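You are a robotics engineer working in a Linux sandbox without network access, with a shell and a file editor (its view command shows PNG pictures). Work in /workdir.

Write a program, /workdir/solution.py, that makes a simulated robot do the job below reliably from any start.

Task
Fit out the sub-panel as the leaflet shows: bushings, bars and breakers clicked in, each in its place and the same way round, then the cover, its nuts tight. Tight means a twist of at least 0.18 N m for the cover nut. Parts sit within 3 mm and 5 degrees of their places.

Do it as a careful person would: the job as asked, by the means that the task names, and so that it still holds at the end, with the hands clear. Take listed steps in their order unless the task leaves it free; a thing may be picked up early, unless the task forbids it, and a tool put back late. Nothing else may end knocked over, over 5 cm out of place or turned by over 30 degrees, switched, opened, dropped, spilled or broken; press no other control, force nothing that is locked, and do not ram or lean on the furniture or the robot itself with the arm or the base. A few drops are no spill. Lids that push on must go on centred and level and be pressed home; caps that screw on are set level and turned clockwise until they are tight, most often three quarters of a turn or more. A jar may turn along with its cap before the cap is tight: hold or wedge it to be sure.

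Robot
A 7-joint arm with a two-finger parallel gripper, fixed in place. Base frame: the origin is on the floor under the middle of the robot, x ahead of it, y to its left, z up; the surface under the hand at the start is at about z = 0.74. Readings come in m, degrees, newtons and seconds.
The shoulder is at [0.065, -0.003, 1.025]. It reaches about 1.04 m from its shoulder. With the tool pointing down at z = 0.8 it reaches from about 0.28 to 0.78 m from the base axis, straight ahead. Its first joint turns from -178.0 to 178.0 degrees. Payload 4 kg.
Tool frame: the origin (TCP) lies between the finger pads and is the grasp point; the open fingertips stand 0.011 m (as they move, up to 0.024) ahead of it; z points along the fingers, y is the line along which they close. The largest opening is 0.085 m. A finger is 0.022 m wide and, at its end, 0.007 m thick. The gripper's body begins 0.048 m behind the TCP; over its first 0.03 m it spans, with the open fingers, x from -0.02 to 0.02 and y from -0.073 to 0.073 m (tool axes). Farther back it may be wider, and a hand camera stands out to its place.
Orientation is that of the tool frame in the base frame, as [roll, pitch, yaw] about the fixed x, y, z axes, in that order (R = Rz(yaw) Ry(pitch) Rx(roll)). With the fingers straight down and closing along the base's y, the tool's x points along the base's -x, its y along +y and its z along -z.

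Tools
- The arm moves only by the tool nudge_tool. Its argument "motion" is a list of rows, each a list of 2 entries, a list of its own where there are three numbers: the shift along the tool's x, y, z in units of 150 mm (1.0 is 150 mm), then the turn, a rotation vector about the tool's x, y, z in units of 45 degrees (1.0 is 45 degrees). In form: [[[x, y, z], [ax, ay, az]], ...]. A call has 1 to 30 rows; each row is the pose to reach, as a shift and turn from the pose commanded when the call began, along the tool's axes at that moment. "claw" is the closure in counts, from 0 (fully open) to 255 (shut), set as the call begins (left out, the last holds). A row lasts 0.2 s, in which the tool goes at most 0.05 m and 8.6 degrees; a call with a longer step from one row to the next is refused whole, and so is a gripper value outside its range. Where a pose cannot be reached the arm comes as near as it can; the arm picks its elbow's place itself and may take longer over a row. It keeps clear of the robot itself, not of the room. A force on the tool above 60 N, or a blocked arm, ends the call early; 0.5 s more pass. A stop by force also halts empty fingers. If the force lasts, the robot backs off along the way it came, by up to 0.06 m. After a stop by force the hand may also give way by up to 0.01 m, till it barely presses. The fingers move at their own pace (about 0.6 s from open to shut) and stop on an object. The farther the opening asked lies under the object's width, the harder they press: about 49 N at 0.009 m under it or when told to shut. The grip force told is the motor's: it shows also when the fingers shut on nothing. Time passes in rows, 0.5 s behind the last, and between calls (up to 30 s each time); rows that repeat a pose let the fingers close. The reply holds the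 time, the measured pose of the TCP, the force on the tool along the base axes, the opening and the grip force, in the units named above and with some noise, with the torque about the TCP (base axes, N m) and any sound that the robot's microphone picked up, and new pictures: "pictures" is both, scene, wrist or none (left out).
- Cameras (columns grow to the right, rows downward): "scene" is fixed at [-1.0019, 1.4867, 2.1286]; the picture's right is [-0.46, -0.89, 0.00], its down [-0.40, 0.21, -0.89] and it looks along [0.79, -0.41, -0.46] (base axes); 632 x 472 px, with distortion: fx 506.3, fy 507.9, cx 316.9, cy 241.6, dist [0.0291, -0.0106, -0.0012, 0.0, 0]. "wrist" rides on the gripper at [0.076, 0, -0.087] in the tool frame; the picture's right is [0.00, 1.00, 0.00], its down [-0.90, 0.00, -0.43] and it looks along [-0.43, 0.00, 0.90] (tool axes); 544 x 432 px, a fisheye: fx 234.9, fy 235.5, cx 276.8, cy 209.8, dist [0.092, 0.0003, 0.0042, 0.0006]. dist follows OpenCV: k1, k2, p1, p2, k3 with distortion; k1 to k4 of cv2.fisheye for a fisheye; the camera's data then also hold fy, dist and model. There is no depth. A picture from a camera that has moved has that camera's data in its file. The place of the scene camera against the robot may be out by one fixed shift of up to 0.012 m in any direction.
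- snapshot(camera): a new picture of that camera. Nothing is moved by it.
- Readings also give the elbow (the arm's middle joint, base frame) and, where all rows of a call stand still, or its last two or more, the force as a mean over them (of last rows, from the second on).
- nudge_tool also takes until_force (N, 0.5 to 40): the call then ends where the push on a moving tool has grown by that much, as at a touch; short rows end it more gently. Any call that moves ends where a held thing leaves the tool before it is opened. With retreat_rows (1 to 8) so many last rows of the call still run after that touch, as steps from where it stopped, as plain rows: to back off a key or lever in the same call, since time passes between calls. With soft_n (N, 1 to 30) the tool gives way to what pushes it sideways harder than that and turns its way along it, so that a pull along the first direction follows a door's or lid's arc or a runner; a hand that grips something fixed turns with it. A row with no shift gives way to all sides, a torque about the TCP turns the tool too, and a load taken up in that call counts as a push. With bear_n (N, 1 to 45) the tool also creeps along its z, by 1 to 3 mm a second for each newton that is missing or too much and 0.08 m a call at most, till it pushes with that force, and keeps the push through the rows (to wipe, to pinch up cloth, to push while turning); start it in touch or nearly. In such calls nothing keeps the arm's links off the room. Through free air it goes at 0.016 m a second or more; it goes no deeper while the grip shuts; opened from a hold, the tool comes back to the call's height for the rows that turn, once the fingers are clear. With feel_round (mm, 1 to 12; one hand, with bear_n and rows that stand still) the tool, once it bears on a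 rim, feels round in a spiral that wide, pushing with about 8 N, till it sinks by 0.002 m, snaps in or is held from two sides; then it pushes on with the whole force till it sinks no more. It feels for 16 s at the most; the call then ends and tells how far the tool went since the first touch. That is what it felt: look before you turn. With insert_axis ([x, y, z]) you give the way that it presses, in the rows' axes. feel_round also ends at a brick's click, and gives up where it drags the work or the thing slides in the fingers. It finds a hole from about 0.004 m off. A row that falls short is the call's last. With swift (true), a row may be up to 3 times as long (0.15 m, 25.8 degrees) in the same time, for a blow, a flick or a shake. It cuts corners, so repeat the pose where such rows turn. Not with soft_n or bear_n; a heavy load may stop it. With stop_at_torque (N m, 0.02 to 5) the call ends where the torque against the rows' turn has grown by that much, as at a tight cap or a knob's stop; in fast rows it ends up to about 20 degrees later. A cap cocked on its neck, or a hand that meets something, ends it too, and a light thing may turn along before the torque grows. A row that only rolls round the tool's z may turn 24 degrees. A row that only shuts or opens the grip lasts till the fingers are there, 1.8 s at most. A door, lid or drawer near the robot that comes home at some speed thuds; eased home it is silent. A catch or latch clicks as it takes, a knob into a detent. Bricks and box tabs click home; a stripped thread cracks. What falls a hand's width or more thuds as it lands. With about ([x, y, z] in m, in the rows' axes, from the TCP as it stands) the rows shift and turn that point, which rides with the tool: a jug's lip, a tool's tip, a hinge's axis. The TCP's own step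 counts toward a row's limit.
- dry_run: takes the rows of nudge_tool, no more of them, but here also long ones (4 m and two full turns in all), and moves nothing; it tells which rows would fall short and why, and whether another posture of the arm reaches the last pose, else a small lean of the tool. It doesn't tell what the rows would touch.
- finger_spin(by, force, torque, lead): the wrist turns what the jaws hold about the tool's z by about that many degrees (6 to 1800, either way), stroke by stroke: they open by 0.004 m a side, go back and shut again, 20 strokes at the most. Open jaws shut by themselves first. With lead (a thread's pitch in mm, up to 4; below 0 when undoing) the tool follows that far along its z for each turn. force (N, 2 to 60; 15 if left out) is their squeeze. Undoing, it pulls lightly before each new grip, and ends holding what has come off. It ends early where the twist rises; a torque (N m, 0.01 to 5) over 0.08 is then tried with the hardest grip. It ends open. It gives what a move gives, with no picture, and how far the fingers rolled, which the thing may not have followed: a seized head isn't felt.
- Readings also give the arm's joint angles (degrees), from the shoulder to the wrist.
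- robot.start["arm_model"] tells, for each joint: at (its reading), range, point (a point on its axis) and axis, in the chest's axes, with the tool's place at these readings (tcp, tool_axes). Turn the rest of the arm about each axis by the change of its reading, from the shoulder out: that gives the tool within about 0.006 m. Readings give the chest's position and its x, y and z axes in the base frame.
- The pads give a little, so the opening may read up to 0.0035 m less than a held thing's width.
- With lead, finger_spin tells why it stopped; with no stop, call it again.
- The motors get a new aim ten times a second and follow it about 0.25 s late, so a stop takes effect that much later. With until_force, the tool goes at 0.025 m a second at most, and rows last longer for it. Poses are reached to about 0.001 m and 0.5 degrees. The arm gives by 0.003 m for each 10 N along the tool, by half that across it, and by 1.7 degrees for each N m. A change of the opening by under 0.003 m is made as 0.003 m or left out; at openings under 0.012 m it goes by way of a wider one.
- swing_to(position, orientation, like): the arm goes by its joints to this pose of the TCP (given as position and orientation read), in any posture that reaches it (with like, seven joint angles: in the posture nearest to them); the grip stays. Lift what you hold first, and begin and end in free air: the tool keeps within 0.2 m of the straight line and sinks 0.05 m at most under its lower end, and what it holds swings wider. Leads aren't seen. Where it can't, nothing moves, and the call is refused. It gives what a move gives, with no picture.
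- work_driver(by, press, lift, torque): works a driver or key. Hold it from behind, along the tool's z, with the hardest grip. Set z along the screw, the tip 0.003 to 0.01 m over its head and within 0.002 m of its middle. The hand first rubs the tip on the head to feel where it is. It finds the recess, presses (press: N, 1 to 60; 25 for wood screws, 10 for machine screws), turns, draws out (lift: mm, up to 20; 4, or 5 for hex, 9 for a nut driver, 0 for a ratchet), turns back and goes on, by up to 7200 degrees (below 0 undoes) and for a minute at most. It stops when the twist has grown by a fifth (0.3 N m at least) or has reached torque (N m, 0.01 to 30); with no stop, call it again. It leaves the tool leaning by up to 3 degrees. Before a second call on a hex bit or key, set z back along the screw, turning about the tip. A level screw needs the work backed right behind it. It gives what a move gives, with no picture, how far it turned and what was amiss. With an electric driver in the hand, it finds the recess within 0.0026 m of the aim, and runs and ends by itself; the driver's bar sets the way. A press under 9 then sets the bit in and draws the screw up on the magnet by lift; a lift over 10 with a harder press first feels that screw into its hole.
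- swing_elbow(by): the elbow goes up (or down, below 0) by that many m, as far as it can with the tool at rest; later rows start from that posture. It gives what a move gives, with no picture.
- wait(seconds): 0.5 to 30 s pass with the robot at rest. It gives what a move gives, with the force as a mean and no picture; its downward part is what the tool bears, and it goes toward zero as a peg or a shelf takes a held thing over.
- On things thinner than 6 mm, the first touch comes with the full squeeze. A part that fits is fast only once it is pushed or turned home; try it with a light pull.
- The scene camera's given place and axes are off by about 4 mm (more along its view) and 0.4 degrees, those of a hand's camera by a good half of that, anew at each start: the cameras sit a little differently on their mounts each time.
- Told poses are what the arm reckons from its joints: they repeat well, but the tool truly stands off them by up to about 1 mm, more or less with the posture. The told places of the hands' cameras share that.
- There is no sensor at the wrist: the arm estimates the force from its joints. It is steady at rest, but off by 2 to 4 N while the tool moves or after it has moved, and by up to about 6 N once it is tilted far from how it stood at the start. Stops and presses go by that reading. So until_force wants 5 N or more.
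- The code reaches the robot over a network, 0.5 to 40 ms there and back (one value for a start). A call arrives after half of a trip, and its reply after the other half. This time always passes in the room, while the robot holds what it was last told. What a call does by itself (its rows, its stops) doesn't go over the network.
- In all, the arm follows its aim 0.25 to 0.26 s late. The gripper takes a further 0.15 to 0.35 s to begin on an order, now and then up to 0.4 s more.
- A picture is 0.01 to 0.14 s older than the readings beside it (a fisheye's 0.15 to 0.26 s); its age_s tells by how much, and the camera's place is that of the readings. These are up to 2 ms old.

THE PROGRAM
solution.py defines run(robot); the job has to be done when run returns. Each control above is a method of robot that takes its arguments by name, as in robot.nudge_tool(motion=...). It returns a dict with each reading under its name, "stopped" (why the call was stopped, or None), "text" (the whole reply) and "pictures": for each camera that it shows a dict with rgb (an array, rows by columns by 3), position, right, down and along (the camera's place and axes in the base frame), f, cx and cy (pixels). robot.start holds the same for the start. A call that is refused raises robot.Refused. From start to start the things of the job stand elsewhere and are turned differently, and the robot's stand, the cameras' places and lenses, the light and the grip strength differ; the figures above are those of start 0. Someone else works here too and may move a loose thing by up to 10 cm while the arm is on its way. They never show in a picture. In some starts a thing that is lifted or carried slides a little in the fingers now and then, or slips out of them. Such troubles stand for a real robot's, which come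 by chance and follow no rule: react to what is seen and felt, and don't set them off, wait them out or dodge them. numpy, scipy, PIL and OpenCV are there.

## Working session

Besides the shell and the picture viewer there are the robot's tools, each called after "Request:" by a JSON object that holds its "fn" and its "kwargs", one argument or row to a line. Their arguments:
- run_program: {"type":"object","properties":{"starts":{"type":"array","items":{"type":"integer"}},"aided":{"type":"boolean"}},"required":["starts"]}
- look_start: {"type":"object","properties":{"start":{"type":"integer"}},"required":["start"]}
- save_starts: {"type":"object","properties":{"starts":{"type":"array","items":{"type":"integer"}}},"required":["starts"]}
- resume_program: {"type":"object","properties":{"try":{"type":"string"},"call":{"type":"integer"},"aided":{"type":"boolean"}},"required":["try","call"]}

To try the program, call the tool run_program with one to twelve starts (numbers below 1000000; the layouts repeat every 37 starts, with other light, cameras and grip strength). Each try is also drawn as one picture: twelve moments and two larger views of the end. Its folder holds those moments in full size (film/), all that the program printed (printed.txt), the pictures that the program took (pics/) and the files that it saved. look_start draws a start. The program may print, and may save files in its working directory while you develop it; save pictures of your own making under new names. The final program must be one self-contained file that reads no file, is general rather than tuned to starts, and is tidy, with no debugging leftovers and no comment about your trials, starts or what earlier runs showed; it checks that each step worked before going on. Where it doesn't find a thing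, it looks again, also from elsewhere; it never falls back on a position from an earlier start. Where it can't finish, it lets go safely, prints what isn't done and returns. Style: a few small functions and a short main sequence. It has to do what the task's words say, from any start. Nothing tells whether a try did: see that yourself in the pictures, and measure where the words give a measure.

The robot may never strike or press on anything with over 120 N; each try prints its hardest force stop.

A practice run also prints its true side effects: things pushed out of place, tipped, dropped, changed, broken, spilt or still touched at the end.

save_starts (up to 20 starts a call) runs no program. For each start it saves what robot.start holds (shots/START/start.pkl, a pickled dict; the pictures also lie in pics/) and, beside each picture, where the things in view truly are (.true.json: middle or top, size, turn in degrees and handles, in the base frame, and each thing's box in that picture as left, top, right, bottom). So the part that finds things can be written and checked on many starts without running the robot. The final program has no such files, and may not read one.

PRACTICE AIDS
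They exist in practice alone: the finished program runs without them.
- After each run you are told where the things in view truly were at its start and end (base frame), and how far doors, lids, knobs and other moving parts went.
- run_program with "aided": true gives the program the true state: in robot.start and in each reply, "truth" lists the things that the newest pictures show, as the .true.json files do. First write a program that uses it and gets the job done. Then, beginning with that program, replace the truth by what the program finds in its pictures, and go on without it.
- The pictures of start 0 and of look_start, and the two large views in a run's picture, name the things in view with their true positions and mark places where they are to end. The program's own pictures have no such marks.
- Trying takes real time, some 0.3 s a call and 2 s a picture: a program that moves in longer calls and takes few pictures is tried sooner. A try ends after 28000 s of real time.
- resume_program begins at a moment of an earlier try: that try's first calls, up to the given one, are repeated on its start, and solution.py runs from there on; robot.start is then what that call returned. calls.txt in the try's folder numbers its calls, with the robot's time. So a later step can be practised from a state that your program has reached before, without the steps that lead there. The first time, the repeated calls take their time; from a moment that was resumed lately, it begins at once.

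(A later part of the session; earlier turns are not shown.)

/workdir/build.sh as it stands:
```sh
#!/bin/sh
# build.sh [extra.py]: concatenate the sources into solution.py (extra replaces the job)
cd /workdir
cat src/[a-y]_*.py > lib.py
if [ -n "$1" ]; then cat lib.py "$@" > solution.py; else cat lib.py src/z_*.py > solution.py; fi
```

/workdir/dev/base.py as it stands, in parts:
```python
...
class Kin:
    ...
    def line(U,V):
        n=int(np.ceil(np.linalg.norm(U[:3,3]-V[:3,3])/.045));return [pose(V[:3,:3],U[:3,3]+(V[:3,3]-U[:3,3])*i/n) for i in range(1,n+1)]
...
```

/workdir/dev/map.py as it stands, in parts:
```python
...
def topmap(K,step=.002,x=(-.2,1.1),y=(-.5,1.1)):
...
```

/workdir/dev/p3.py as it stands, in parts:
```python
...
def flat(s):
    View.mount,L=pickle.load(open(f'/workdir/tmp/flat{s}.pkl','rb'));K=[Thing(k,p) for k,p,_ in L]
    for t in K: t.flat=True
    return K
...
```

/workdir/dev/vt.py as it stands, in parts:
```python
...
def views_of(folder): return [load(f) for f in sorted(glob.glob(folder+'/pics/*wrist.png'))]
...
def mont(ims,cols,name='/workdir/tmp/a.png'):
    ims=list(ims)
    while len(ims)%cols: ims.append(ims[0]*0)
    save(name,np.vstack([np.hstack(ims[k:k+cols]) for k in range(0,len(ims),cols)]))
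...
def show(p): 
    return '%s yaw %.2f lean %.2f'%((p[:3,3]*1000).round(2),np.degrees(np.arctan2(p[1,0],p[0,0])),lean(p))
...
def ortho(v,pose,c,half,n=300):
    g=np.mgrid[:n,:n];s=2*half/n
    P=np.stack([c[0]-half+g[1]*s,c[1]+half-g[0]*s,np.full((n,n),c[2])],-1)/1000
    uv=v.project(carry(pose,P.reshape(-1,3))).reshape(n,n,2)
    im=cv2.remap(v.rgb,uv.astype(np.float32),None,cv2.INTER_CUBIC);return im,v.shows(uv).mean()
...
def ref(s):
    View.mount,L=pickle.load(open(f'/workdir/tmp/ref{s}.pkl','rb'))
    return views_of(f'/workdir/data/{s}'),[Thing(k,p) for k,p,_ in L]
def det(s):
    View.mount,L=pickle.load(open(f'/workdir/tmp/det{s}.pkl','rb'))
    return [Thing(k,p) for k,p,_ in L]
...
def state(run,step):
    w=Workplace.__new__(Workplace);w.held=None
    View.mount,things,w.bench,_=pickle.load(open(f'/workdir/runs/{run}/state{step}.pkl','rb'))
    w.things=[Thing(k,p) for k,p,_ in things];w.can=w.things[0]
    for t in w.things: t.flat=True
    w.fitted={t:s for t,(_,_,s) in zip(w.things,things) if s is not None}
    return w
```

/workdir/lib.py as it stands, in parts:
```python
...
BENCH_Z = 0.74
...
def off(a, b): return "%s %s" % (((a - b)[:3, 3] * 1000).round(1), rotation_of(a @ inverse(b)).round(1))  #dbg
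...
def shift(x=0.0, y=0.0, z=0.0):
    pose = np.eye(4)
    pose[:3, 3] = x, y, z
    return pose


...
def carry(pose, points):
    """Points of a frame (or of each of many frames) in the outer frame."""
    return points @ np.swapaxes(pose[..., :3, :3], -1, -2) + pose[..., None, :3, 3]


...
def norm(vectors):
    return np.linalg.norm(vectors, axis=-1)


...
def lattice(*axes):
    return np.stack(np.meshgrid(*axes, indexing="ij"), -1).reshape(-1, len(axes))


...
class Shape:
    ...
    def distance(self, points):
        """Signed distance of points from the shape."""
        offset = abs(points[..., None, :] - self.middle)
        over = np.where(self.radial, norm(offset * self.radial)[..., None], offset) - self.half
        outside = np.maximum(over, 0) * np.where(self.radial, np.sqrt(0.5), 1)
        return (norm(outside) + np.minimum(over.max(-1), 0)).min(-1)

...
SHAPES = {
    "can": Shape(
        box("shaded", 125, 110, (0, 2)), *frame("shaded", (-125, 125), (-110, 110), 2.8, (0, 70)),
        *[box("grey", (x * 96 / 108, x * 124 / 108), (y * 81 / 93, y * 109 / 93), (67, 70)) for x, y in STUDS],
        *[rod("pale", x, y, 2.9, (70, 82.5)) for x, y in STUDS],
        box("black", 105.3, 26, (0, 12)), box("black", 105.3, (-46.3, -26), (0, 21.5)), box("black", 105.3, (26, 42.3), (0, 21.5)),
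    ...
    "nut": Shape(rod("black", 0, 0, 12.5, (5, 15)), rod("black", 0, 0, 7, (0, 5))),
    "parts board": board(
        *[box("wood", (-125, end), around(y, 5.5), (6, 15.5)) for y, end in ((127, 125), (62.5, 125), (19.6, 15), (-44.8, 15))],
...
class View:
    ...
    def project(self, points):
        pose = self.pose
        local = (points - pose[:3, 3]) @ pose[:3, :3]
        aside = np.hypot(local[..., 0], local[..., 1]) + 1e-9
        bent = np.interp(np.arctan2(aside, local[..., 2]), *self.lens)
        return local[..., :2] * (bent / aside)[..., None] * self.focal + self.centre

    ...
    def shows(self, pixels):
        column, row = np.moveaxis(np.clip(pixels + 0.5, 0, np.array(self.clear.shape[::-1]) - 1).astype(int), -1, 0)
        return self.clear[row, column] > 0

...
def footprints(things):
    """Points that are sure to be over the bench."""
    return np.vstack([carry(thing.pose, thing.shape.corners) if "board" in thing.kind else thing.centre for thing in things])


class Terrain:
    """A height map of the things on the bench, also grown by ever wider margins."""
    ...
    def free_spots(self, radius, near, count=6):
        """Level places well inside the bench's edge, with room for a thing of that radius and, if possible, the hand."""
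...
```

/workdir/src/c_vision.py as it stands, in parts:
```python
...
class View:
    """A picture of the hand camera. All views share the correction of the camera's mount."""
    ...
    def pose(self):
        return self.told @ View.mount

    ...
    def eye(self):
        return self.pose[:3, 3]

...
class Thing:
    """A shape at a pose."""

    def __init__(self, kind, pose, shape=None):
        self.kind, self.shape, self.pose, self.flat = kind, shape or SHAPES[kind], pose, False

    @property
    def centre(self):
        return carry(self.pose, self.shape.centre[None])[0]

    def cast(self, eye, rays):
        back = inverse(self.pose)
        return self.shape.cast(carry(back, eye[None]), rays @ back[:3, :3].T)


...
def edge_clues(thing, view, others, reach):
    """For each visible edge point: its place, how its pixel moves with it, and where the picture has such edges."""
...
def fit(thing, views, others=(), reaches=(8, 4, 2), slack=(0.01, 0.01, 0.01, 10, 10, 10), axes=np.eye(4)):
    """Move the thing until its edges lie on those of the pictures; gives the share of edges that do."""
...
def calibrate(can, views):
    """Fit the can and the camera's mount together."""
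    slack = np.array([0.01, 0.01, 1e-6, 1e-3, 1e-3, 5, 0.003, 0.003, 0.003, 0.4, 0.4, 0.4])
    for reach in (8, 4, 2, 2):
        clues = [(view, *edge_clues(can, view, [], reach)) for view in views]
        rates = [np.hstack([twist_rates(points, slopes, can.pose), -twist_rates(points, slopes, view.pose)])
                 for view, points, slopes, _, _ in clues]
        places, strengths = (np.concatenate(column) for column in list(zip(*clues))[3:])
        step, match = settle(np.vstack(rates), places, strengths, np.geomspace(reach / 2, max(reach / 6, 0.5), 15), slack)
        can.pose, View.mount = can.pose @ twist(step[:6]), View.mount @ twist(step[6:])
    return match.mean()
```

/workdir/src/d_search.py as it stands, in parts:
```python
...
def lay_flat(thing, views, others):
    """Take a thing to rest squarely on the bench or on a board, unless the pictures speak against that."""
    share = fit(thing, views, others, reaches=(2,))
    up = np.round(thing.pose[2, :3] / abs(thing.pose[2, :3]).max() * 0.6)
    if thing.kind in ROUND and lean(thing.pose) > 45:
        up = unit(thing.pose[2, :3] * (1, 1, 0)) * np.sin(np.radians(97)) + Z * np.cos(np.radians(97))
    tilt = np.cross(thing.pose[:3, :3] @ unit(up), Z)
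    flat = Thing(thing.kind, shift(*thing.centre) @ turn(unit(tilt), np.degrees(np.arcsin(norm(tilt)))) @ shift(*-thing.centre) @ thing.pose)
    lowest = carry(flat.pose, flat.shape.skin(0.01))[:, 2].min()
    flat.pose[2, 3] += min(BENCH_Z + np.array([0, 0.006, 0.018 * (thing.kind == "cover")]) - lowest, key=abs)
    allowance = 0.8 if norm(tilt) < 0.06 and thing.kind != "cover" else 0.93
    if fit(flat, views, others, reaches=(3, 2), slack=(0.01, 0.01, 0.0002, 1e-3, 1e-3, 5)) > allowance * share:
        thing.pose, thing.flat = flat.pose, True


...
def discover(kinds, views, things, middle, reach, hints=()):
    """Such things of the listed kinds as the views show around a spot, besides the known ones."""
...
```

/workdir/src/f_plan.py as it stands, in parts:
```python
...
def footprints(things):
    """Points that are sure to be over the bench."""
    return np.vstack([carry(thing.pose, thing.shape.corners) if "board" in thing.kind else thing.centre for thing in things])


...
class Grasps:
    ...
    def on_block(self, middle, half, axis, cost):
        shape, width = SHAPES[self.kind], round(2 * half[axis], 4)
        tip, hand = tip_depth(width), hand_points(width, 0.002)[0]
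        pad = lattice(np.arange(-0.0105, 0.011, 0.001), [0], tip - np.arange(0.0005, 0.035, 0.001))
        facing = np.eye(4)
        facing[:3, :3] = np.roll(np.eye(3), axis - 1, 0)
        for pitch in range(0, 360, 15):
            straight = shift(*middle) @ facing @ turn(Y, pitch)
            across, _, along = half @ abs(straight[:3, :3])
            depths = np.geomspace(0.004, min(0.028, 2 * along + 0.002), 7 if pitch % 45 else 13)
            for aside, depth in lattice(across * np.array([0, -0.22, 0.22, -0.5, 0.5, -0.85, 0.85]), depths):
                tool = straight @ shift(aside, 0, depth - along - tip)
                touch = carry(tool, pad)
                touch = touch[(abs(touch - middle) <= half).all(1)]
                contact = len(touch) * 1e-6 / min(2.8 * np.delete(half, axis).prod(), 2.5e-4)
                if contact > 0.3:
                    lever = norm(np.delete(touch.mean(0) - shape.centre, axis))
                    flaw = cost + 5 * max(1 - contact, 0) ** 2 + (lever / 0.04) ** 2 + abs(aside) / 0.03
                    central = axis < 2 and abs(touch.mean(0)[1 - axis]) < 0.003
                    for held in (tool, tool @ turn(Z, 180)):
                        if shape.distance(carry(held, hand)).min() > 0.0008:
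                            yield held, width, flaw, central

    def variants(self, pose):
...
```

```bash
cd /workdir && awk '/STEP 9 /,0' runs/017_start1/printed.txt | grep -v '^    \|  turn\|  nut \|inspected\|  can \|  press ' | cut -c1-140 | head -150
```

```text
STEP 9 call 451 t 973.9
  found lighting breaker [617.52, -299.43, 784.99] lean 0.0 True share 0.52 gain 0.47
 move lighting breaker call 455 t 982.5 cost 0.55 True w 42.0 tilt 0.0 0.0 9.5 [614.85, 29.12, 833.12]
  hover 0.5 [-0.5 -0.5 -0.1] [-0.1 -0.   0.9]
  grip 42.1 42.0 [-0.  -0.7  0.1] [-0.4 -0.1 -0.1]
  hold 0.42 0.51 [-1.7 -0.6  1.4] [ 0.5 -0.9  0.3]
  hold 0.34 0.4 [-1.6  0.3  1. ] [-0.4 -1.2 -0.2]
  aligned [-0.1  0.2 13.1] [-0.2  0.  -0.2]
  entered [0.8 0.  0.9] [ 0.3 -0.2  0.3] [-0.81, -0.02, 3.64]
  pressed True [ 0.2 -0.4 -0.3] [ 0.1 -0.   0.3] [-1.02, -1.73, 3.22]
  accept 0.18 1555.24
STEP 10 call 477 t 1019.5
  found outlet breaker [634.28, -394.15, 754.43] lean 97.94 False share 0.47 gain 0.72
 move outlet breaker call 481 t 1028.2 cost 15.74 False w 75.0 tilt 7.6 0.0 9.5 [429.75, -438.05, 759.75]
  hover 0.29 [0.8 2.7 0.1] [-0.  -0.  -0.3]
  grip 75.3 75.0 [ 0.9 -0.2  0.8] [-0.   0.1 -0. ]
  hold 0.27 0.29 [ 0.  -0.4  3.2] [-0.2  2.1  0.4]
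  put [-0.4 -0.1 -0.3] [-0.3  0.1 -0.2] [-0.5, -0.1, -1.0]
  found outlet breaker [418.63, -438.33, 751.9] lean 90.0 True share 0.5 gain 0.64
 move outlet breaker call 502 t 1070.2 cost 9.62 False w 75.0 tilt 45.0 45.0 9.5 [409.51, -445.95, 782.24]
  hover 0.38 [-2.8  0.1 -0.3] [-0.   0.   0.2]
  grip 74.9 75.0 [-0.5 -0.1 -0.1] [ 0.2  0.2 -0.1]
  hold 0.1 0.3 [-1.  -0.1  3.3] [-0.1 -4.4  0.1]
  put [0.6 0.2 0.4] [-0.  -0.3  0.2] [1.3, 1.1, 0.4]
  found outlet breaker [417.88, -445.31, 779.08] lean 0.0 True share 0.47 gain 0.59
 move outlet breaker call 522 t 1117.5 cost 1.07 True w 42.0 tilt 0.0 0.0 9.5 [618.84, 7.11, 831.61]
  hover 0.48 [-0.3 -0.1 -0.3] [-0.1  0.1  1.2]
  grip 42.1 42.0 [ 0.1 -0.1 -0.2] [ 0.1  0.2 -0.1]
  hold 0.34 0.41 [-2.6  0.3  2. ] [-0.1 -1.   0.3]
  hold 0.33 0.37 [3.7 0.  1.3] [-0.4  4.3 -0. ]
  aligned [-0.1 -0.1 12.7] [-0. -0. -0.]
  entered [-0.1  0.3  2.3] [-0.   0.1  0.1] [-0.89, -0.98, 3.24]
  pressed True [-0.2  0.6  1.2] [-0.1  0.1  0.1] [0.14, 0.47, 4.63]
  accept 0.24 1554.1
STEP 11 call 543 t 1154.8
  found arc fault breaker [710.2, -232.23, 754.76] lean 96.58 False share 0.55 gain 0.78
 move arc fault breaker call 550 t 1166.8 cost 15.69 False w 75.0 tilt 6.49 0.0 9.5 [429.75, -438.05, 759.75]
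  hover 0.48 [-1.6 -0.1  0.1] [ 0.   0.  -0.1]
  grip 75.3 75.0 [-0.1 -0.3  0.1] [-0.3  0.1 -0.1]
  hold 0.32 0.39 [-1.4  0.3 -0.4] [ 0.7 -1.8 -0.4]
  put [ 0.1 -0.3 -0.6] [ 0.  -0.1  0. ] [-0.8, 0.2, 0.2]
  found arc fault breaker [420.51, -438.17, 751.89] lean 90.0 True share 0.58 gain 0.69
 move arc fault breaker call 570 t 1211.6 cost 9.62 False w 75.0 tilt 45.0 45.0 9.5 [409.51, -445.95, 782.24]
  hover 0.42 [-1.2  0.4 -0.4] [0. 0. 0.]
  grip 74.9 75.0 [-0.3  0.1 -0.1] [-0.2  0.1  0.1]
  hold 0.2 0.36 [-3.  -0.3  3.4] [ 0.3 -4.3 -0.2]
  put [ 0.5 -0.5 -0.2] [ 0.  -0.3 -0.2] [1.9, -0.3, 0.1]
  found arc fault breaker [416.74, -446.06, 778.33] lean 0.0 True share 0.52 gain 0.64
 move arc fault breaker call 589 t 1258.0 cost 1.07 True w 42.0 tilt 0.0 0.0 9.5 [622.96, -17.79, 831.61]
  hover 0.54 [-0.5 -0.3 -0.4] [-0.   0.1  0.3]
  grip 42.1 42.0 [-0.1 -0.2 -0.2] [0.2 0.1 0.1]
  hold 0.49 0.55 [-1.3  0.4  1.5] [-0.3  0.   0.1]
  hold 0.45 0.5 [-1.9  0.2  1.4] [-0.4 -0.7  0.1]
  aligned [ 0.2  0.  12.9] [ 0.1 -0.3  0.3]
  entered [0.2 0.  1.4] [ 0.1 -0.2  0.3] [-1.14, -1.06, 3.88]
  pressed True [-0.2  0.1  0.4] [-0.1  0.1  0.4] [0.26, 0.67, 3.16]
  accept 0.35 1590.32
STEP 12 call 612 t 1295.4
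  found cover [557.08, 465.76, 768.54] lean 0.0 True share 0.65 gain 0.68
 move cover call 617 t 1305.1 cost 0.7 True w 9.6 tilt 0.0 0.0 9.5 [563.86, 62.2, 837.21]
  hover 0.62 [-0.1  0.3  0.6] [ 0.1 -0.1 -0. ]
  grip 10.1 9.6 [-0.1  0.2 -0.1] [0.2 0.1 0. ]
  hold 0.5 0.55 [ 0.6 -0.3  1.1] [-0.3 -0.2  0.2]
  hold 0.55 0.56 [-0.2  0.3 -0.4] [-0.1 -0.   0.1]
  aligned [-0.7 -0.1 15.5] [ 0.2  0.2 -0.1]
  entered [ 0.5 -0.3  0.8] [ 0.  -0.1 -0.1] [-0.41, -0.45, -0.11]
  accept 0.34 31312.75
STEP 13 call 649 t 1350.5
  found nut [425.82, 280.9, 753.31] lean 0.0 True share 0.72 gain 0.42
 move nut call 654 t 1361.2 cost 0.0 True w 26.0 tilt 0.0 0.0 9.5 [498.29, 160.77, 840.84]
  hover 0.6 [ 0.2 -0.4 -0. ] [-0. -0. -0.]
  grip 25.7 26.0 [0.1 0.  0.3] [-0.1  0.1  0.1]
  hold 0.61 0.67 [-1.   0.1  1.4] [ 0.  1. -0.]
  hold 0.5 0.65 [-1.3  0.2  1. ] [ 0.   1.5 -0. ]
  stud 0.63 [ 1.6 -0.5  0. ] [ 0. -0.  0.]
  aligned [-0.5  0.2 13.6] [ 0.1 -0.   0.1]
  entered [-0.6  0.4  9.1] [-0.3  0.  -0.2] [-1.48, -0.73, 6.39]
  pushed [-1.3  0.   5.5] [-0.3  0.4 -0.1] [-4.23, -1.18, 12.19]
  stroke 224 tilt 0.0 r 0.47 call 681
  accept 0.4 522.0
STEP 14 call 764 t 1590.8
  found nut [405.33, 398.6, 752.4] lean 3.92 False share 0.69 gain 0.55
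 move nut call 768 t 1599.2 cost 5.13 False w 26.0 tilt 3.92 0.0 9.5 [396.0, 142.0, 773.07]
  hover 0.61 [-0.1  0.3  0. ] [-0. -0.  0.]
  grip 26.1 26.0 [-0.1 -0.3  0.4] [ 0.1  0.1 -0.2]
  hold 0.39 0.54 [ 2.   0.  -2.4] [-0.1  7.6  0. ]
  put [ 0.4 -0.2  1.5] [-0.  -0.1  0.2] [0.0, -1.1, 0.4]
  found nut [412.48, 351.54, 753.3] lean 0.0 True share 0.73 gain 0.43
 move nut call 789 t 1646.3 cost 0.0 True w 26.0 tilt 0.0 0.0 9.5 [682.65, 190.19, 840.84]
  hover 0.63 [ 0.2 -0.4 -0. ] [-0. -0.  0.]
  grip 25.7 26.0 [-0.8 -0.6 -0.2] [-0.1  0.1  0. ]
  hold 0.49 0.62 [-0.7  0.1  0.5] [-0.   3.5  0. ]
  hold 0.51 0.6 [-0.6  0.1  0.1] [ 0.   1.5 -0. ]
  stud 0.53 [0. 1. 0.] [-0. -0. -0.]
  aligned [ 0.1  0.2 13.7] [0.  0.5 0.1]
  entered [-0.2  0.4  4.5] [0.1 0.4 0.1] [-2.11, -2.3, 5.32]
  stroke 232 tilt 0.0 r 0.65 call 812
  accept 0.31 522.49
STEP 15 call 887 t 1864.7
  found nut [395.31, 457.54, 753.36] lean 0.0 True share 0.77 gain 0.46
 move nut call 892 t 1873.8 cost 0.0 True w 26.0 tilt 0.0 0.0 9.5 [533.92, -50.9, 840.84]
  hover 0.62 [-0.7  0.4 -0. ] [0. 0. 0.]
  grip 26.1 26.0 [ 0.1 -0.1 -0.3] [-0.1 -0.  -0.2]
  hold 0.44 0.48 [ 0.6 -0.   0.2] [ 0.   3.7 -0. ]
  hold 0.48 0.49 [0.4 0.1 0.3] [-0.   2.9  0. ]
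  stud 0.64 [1.1 1.3 0. ] [ 0. -0.  0.]
  aligned [ 0.2  0.1 12.8] [ 0.1  0.1 -0.1]
  entered [-0.1 -1.4  5.7] [-0.1  0.1 -0.1] [0.39, -2.94, 5.69]
  stroke 232 tilt 0.0 r 0.48 call 911
  accept 0.35 521.1
STEP 16 call 988 t 2101.1
  found nut [396.78, 143.85, 746.46] lean 3.77 False share 0.78 gain 0.53
 move nut call 994 t 2110.8 cost 5.02 False w 26.0 tilt 3.77 0.0 9.5 [396.0, 142.0, 769.72]
  hover 0.41 [0.1 0.2 0. ] [-0.  0.  0.]
  grip 26.1 26.0 [ 0.3 -0.2  0.1] [ 0.  -0.1  0.3]
  hold 0.39 0.5 [ 2.  -0.1 -1.8] [-0.  8.  0.]
  put [0.1 0.1 0.9] [-0.2  0.1 -0.4] [0.6, -1.9, 1.7]
  found nut [396.22, 142.17, 747.42] lean 0.0 True share 0.7 gain 0.53
 move nut call 1016 t 2154.2 cost 0.0 True w 26.0 tilt 0.0 0.0 9.5 [718.56, -21.16, 840.84]
  hover 0.66 [-0.5  0.  -0. ] [ 0. -0. -0.]
  grip 25.7 26.0 [-0.6 -0.4  0.2] [-0.1  0.   0. ]
  hold 0.47 0.57 [0.9 0.1 0.6] [-0.   5.9  0. ]
  hold 0.47 0.55 [-0.5 -0.1  1.4] [-0.   1.1  0. ]
  stud 0.55 [ 0.4  1.1 -0. ] [-0. -0. -0.]
  aligned [-0.3 -0.  14.7] [-0.  -0.  -0.4]
  entered [-0.5 -0.2  7. ] [-0.   0.1 -0.4] [-2.43, -1.79, 5.99]
  stroke 232 tilt 0.0 r 0.66 call 1039
  accept 0.39 522.99
DONE call 1113 t 2373.7
```

```bash
cd /workdir && cat dev/map.py; cat > dev/q3.py <<'E'
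from map import *
from p3 import flat
ims=[]
for s in map(int,sys.argv[1:]):
    K=flat(s);B=footprints(K)
    im,px=topmap(K,.003)
    H=cv2.convexHull(B[:,:2].astype(np.float32))[:,0]
    cv2.polylines(im,[np.array([px(np.r_[p,0]) for p in H])],True,(0,255,0))
    for sp in Terrain(K,B).free_spots(.04,K[0].centre): cv2.circle(im,px(sp[:3,3]),5,(255,0,0),-1)
    ims.append(im)
mont(ims,2)
E
./build.sh; python3 dev/q3.py 20 22
```

```text
from vt import *
COL={'bench':(150,120,80),'wood':(200,170,120),'rim':(170,140,90),'black':(20,20,20),'grey':(150,150,150),'shaded':(110,110,110),'white':(250,250,250),'pale':(215,215,215),'brass':(200,170,50),'copper':(190,100,60),'yellow':(250,220,0),'dark':(40,40,40),'blue':(30,70,220),'green':(20,160,60),'red':(220,30,30)}
C=np.array([COL[k] for k in PAINTS],np.uint8)
def topmap(K,step=.002,x=(-.2,1.1),y=(-.5,1.1)):
    h=np.full((int((x[1]-x[0])/step),int((y[1]-y[0])/step)),0.);im=np.zeros((*h.shape,3),np.uint8)+C[0]
    for t in K:
        p,pa=from_above(t,step/1.5);i=((x[1]-p[:,0])/step).astype(int);j=((y[1]-p[:,1])/step).astype(int)
        ok=(i>=0)&(j>=0)&(i<h.shape[0])&(j<h.shape[1]);i,j,p,pa=i[ok],j[ok],p[ok],pa[ok]
        ok=p[:,2]>h[i,j];h[i[ok],j[ok]]=p[ok,2];im[i[ok],j[ok]]=C[pa[ok]]
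    px=lambda p:(int((y[1]-p[1])/step),int((x[1]-p[0])/step))
    for r in (.3,.45,.6,.78,.9): cv2.circle(im,px((.06,0)),int(r/step),(0,255,255),1)
    return im,px
if __name__=='__main__':
    ims=[]
    for s in map(int,sys.argv[1:]):
        im,_=topmap(det(s),.003);cv2.putText(im,str(s),(5,20),0,.7,(255,255,255),2);ims.append(im)
    mont(ims,3)
```

View /workdir/tmp/a.png

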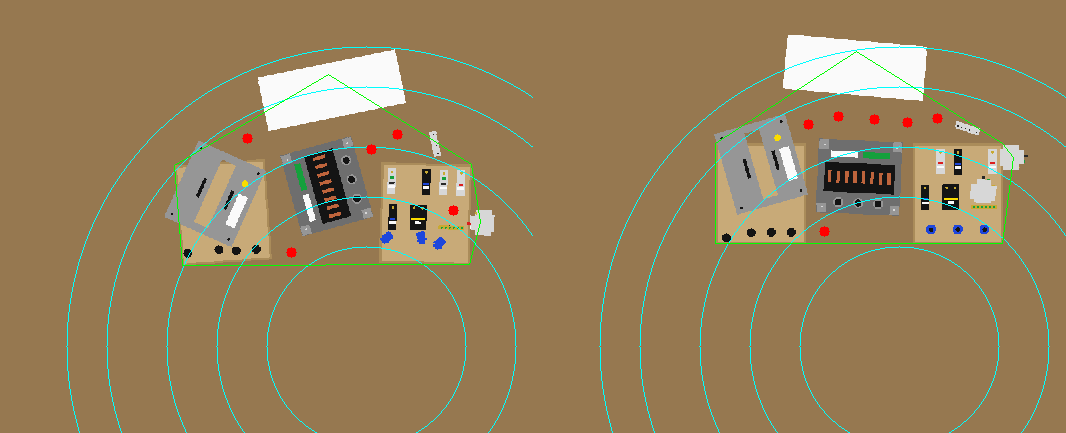

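View /workdir/start0/pics/000_scene.png

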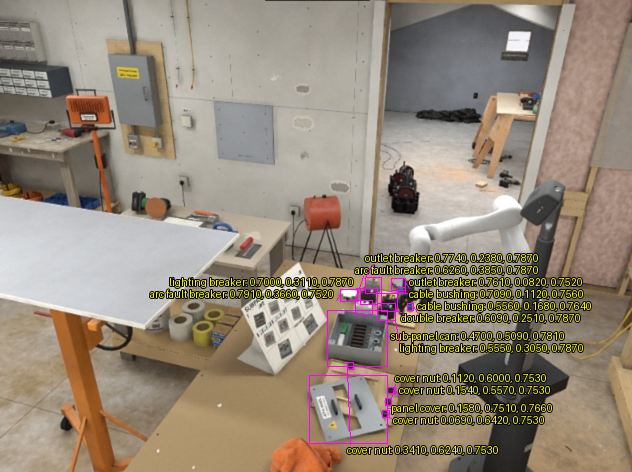

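```bash
cd /workdir && cat > dev/q4.py <<'E'
from vt import *
from p3 import flat
ims=[]
for s in map(int,sys.argv[1:]):
    K=flat(s);V=views_of(f'data/{s}');b=[t for t in K if t.kind=='parts board'][0]
    L=[ortho(v,b.pose,(60,60,0),330,160) for v in V]
    g=np.mgrid[:160,:160];P=np.stack([60-330+g[1]*660/160,60+330-g[0]*660/160,0*g[0]],-1)/1000
    W=[v.shows(v.project(carry(b.pose,P.reshape(-1,3)))).reshape(160,160) for v in V]
    A=np.array([np.where(w[...,None],l[0],np.nan) for l,w in zip(L,W)],float)
    im=np.nan_to_num(np.nanmedian(A,0)).astype(np.uint8)
    for x in (135,235): cv2.line(im,(int((x+270)/660*160),0),(int((x+270)/660*160),160),(0,255,0))
    cv2.putText(im,str(s),(2,12),0,.4,(255,255,0),1);ims.append(im)
mont(ims,7)
E
python3 -W ignore dev/q4.py $(seq 0 24) && echo ok
```

```text
ok
```

View /workdir/tmp/a.png

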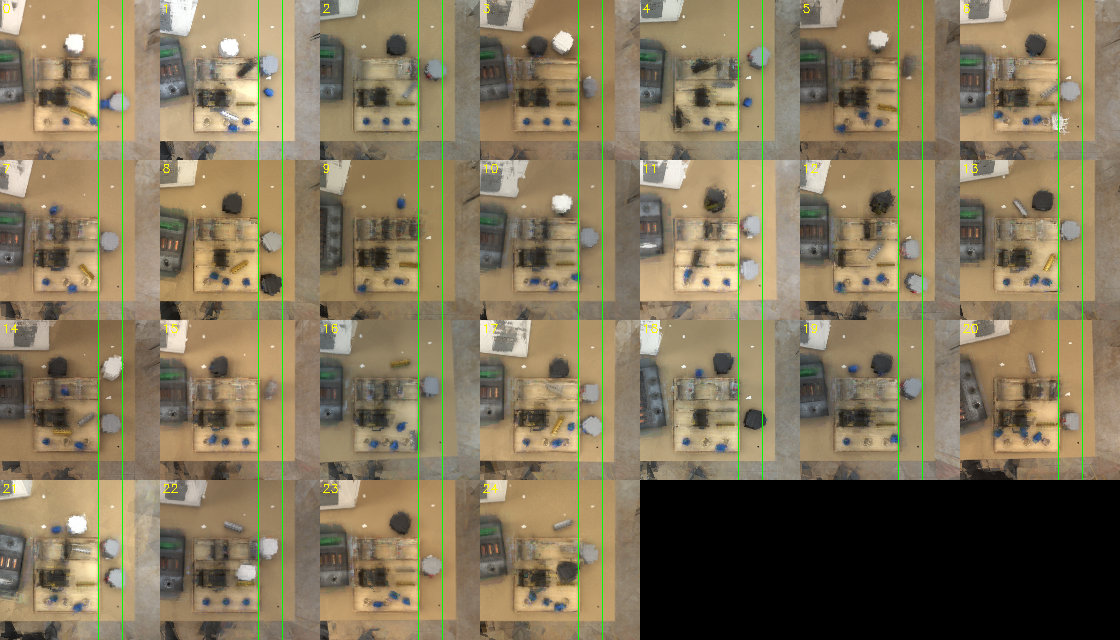

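```bash
cd /workdir && cp -r src tmp/src_017 && python3 - <<'E'
import re
def sub(f,a,b,n=1):
    s=open('src/'+f).read();assert s.count(a)>=1,(f,a);open('src/'+f,'w').write(s.replace(a,b) if n==0 else s.replace(a,b,n))
# calibration
sub('c_vision.py','''        clues = [(view, *edge_clues(can, view, [], reach)) for view in views]
''','''        clues = [(view, *clue) for view in views if (clue := edge_clues(can, view, [], reach))]
''')
# things
sub('c_vision.py','''        self.kind, self.shape, self.pose, self.flat = kind, shape or SHAPES[kind], pose, False
''','''        self.kind, self.shape, self.pose = kind, shape or SHAPES[kind], pose
        self.flat = self.fast = False
''')
sub('c_vision.py','"""A shape at a pose."""','"""A shape at a pose; flat if it rests squarely, fast once it is fixed in its seat."""')
sub('d_search.py','''allowance = 0.8 if norm(tilt) < 0.06 and thing.kind != "cover" else 0.93''','''allowance = 0.8 if norm(tilt) < max(0.06, 0.002 / thing.shape.radius) and thing.kind != "cover" else 0.93''')
sub('f_plan.py','''    """Points that are sure to be over the bench."""
    return np.vstack([carry(thing.pose, thing.shape.corners) if "board" in thing.kind else thing.centre for thing in things])''',
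'''    """Points over the bench: where things stand, and the strip beside and behind the parts board where parts are laid."""
    spans = {"parts board": lattice((-0.135, 0.26), (-0.15, 0.32), [0]), "cover board": SHAPES["cover board"].corners}
    return np.vstack([carry(thing.pose, spans.get(thing.kind, thing.shape.centre[None])) for thing in things])''')
sub('f_plan.py','''                        if shape.distance(carry(held, hand)).min() > 0.0008:
                            yield held, width, flaw, central''','''                        if shape.distance(carry(held, hand)).min() > 0.0008:
                            misses = held @ np.array([shift(x, 0, 0.0015) for x in (-0.002, 0.002)])
                            yield held, width, flaw + (shape.distance(carry(misses, hand)).min() < 0), central''')
E
./build.sh; cat > dev/c3.py <<'E'
from vt import *
for run in sys.argv[1:]:
    V=views_of('runs/'+run)[1:];w=state(run,0);print(run,'run',off(View.mount,np.eye(4)),show(w.can.pose))
    View.mount=np.eye(4);can=discover(['can'],V[:5],[],np.array([.4,.25,BENCH_Z]),.75)[0]
    sh=calibrate(can,V[:11]);print('  all',off(View.mount,np.eye(4)),round(sh,3),show(can.pose))
    print('   shares',[round(fit(Thing('can',can.pose),[v],reaches=(2,),slack=(1e-4,)*3+(.01,)*3),2) for v in V[:11]])
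    det(int(run.split('start')[1]));print('  ref',off(View.mount,np.eye(4)))
E
python3 dev/c3.py 017_start1 017_start3 017_start5 017_start8
```

```text
017_start1 run [ 2.5 -0.1 -0.2] [-0.1 -0.   0.2] [607.57  69.53 740.  ] yaw -80.35 lean 0.00
  all [ 1.9 -0.  -0.3] [-0.1  0.2 -0.1] 0.549 [607.59  69.52 740.  ] yaw -80.00 lean 0.00
   shares [np.float64(0.77), np.float64(0.62), np.float64(0.61), np.float64(0.67), np.float64(0.61), np.float64(0.69), np.float64(0.59), np.float64(0.5), np.float64(0.5), np.float64(0.52), np.float64(0.47)]
  ref [ 2.4 -0.9 -0.7] [-0.3  0.1 -0.1]
017_start3 run [ 2.   0.2 -0.1] [0.1 0.1 0.2] [520.17 470.67 740.  ] yaw -37.89 lean 0.00
  all [ 1.9  0.1 -0.1] [0.1 0.1 0.1] 0.58 [520.18 470.68 740.  ] yaw -37.79 lean 0.00
   shares [np.float64(0.58), np.float64(0.69), np.float64(0.59), np.float64(0.39), 0.0, np.float64(0.64), np.float64(0.54), np.float64(0.56), np.float64(0.51), np.float64(0.57), np.float64(0.61)]
  ref [ 2.   0.  -0.1] [0.1 0.1 0.1]
017_start5 run [-0.8  3.  -2.5] [-0.1  0.7 -0.8] [451.97 461.85 740.  ] yaw -42.05 lean 0.00
  all [ 0.5  2.4 -2.5] [-0.2  0.2  0. ] 0.477 [451.98 461.97 740.  ] yaw -42.99 lean 0.00
   shares [np.float64(0.53), np.float64(0.59), np.float64(0.49), np.float64(0.43), 0.0, np.float64(0.53), np.float64(0.47), np.float64(0.48), np.float64(0.43), np.float64(0.52), np.float64(0.51)]
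  ref [ 0.3  1.4 -2.9] [-0.4  0.2  0.2]
017_start8 run [-1.5 -0.9  1.8] [-0.1 -0.1  0.2] [573.11 118.89 740.  ] yaw -98.95 lean 0.00
  all [-1.7 -0.7  1.8] [-0.  -0.   0.1] 0.577 [573.11 118.88 740.  ] yaw -98.79 lean 0.00
   shares [np.float64(0.53), np.float64(0.69), np.float64(0.58), np.float64(0.6), np.float64(0.55), np.float64(0.69), np.float64(0.58), np.float64(0.57), np.float64(0.55), np.float64(0.55), np.float64(0.58)]
  ref [-1.9 -1.   1.4] [-0.1  0.   0.1]
```

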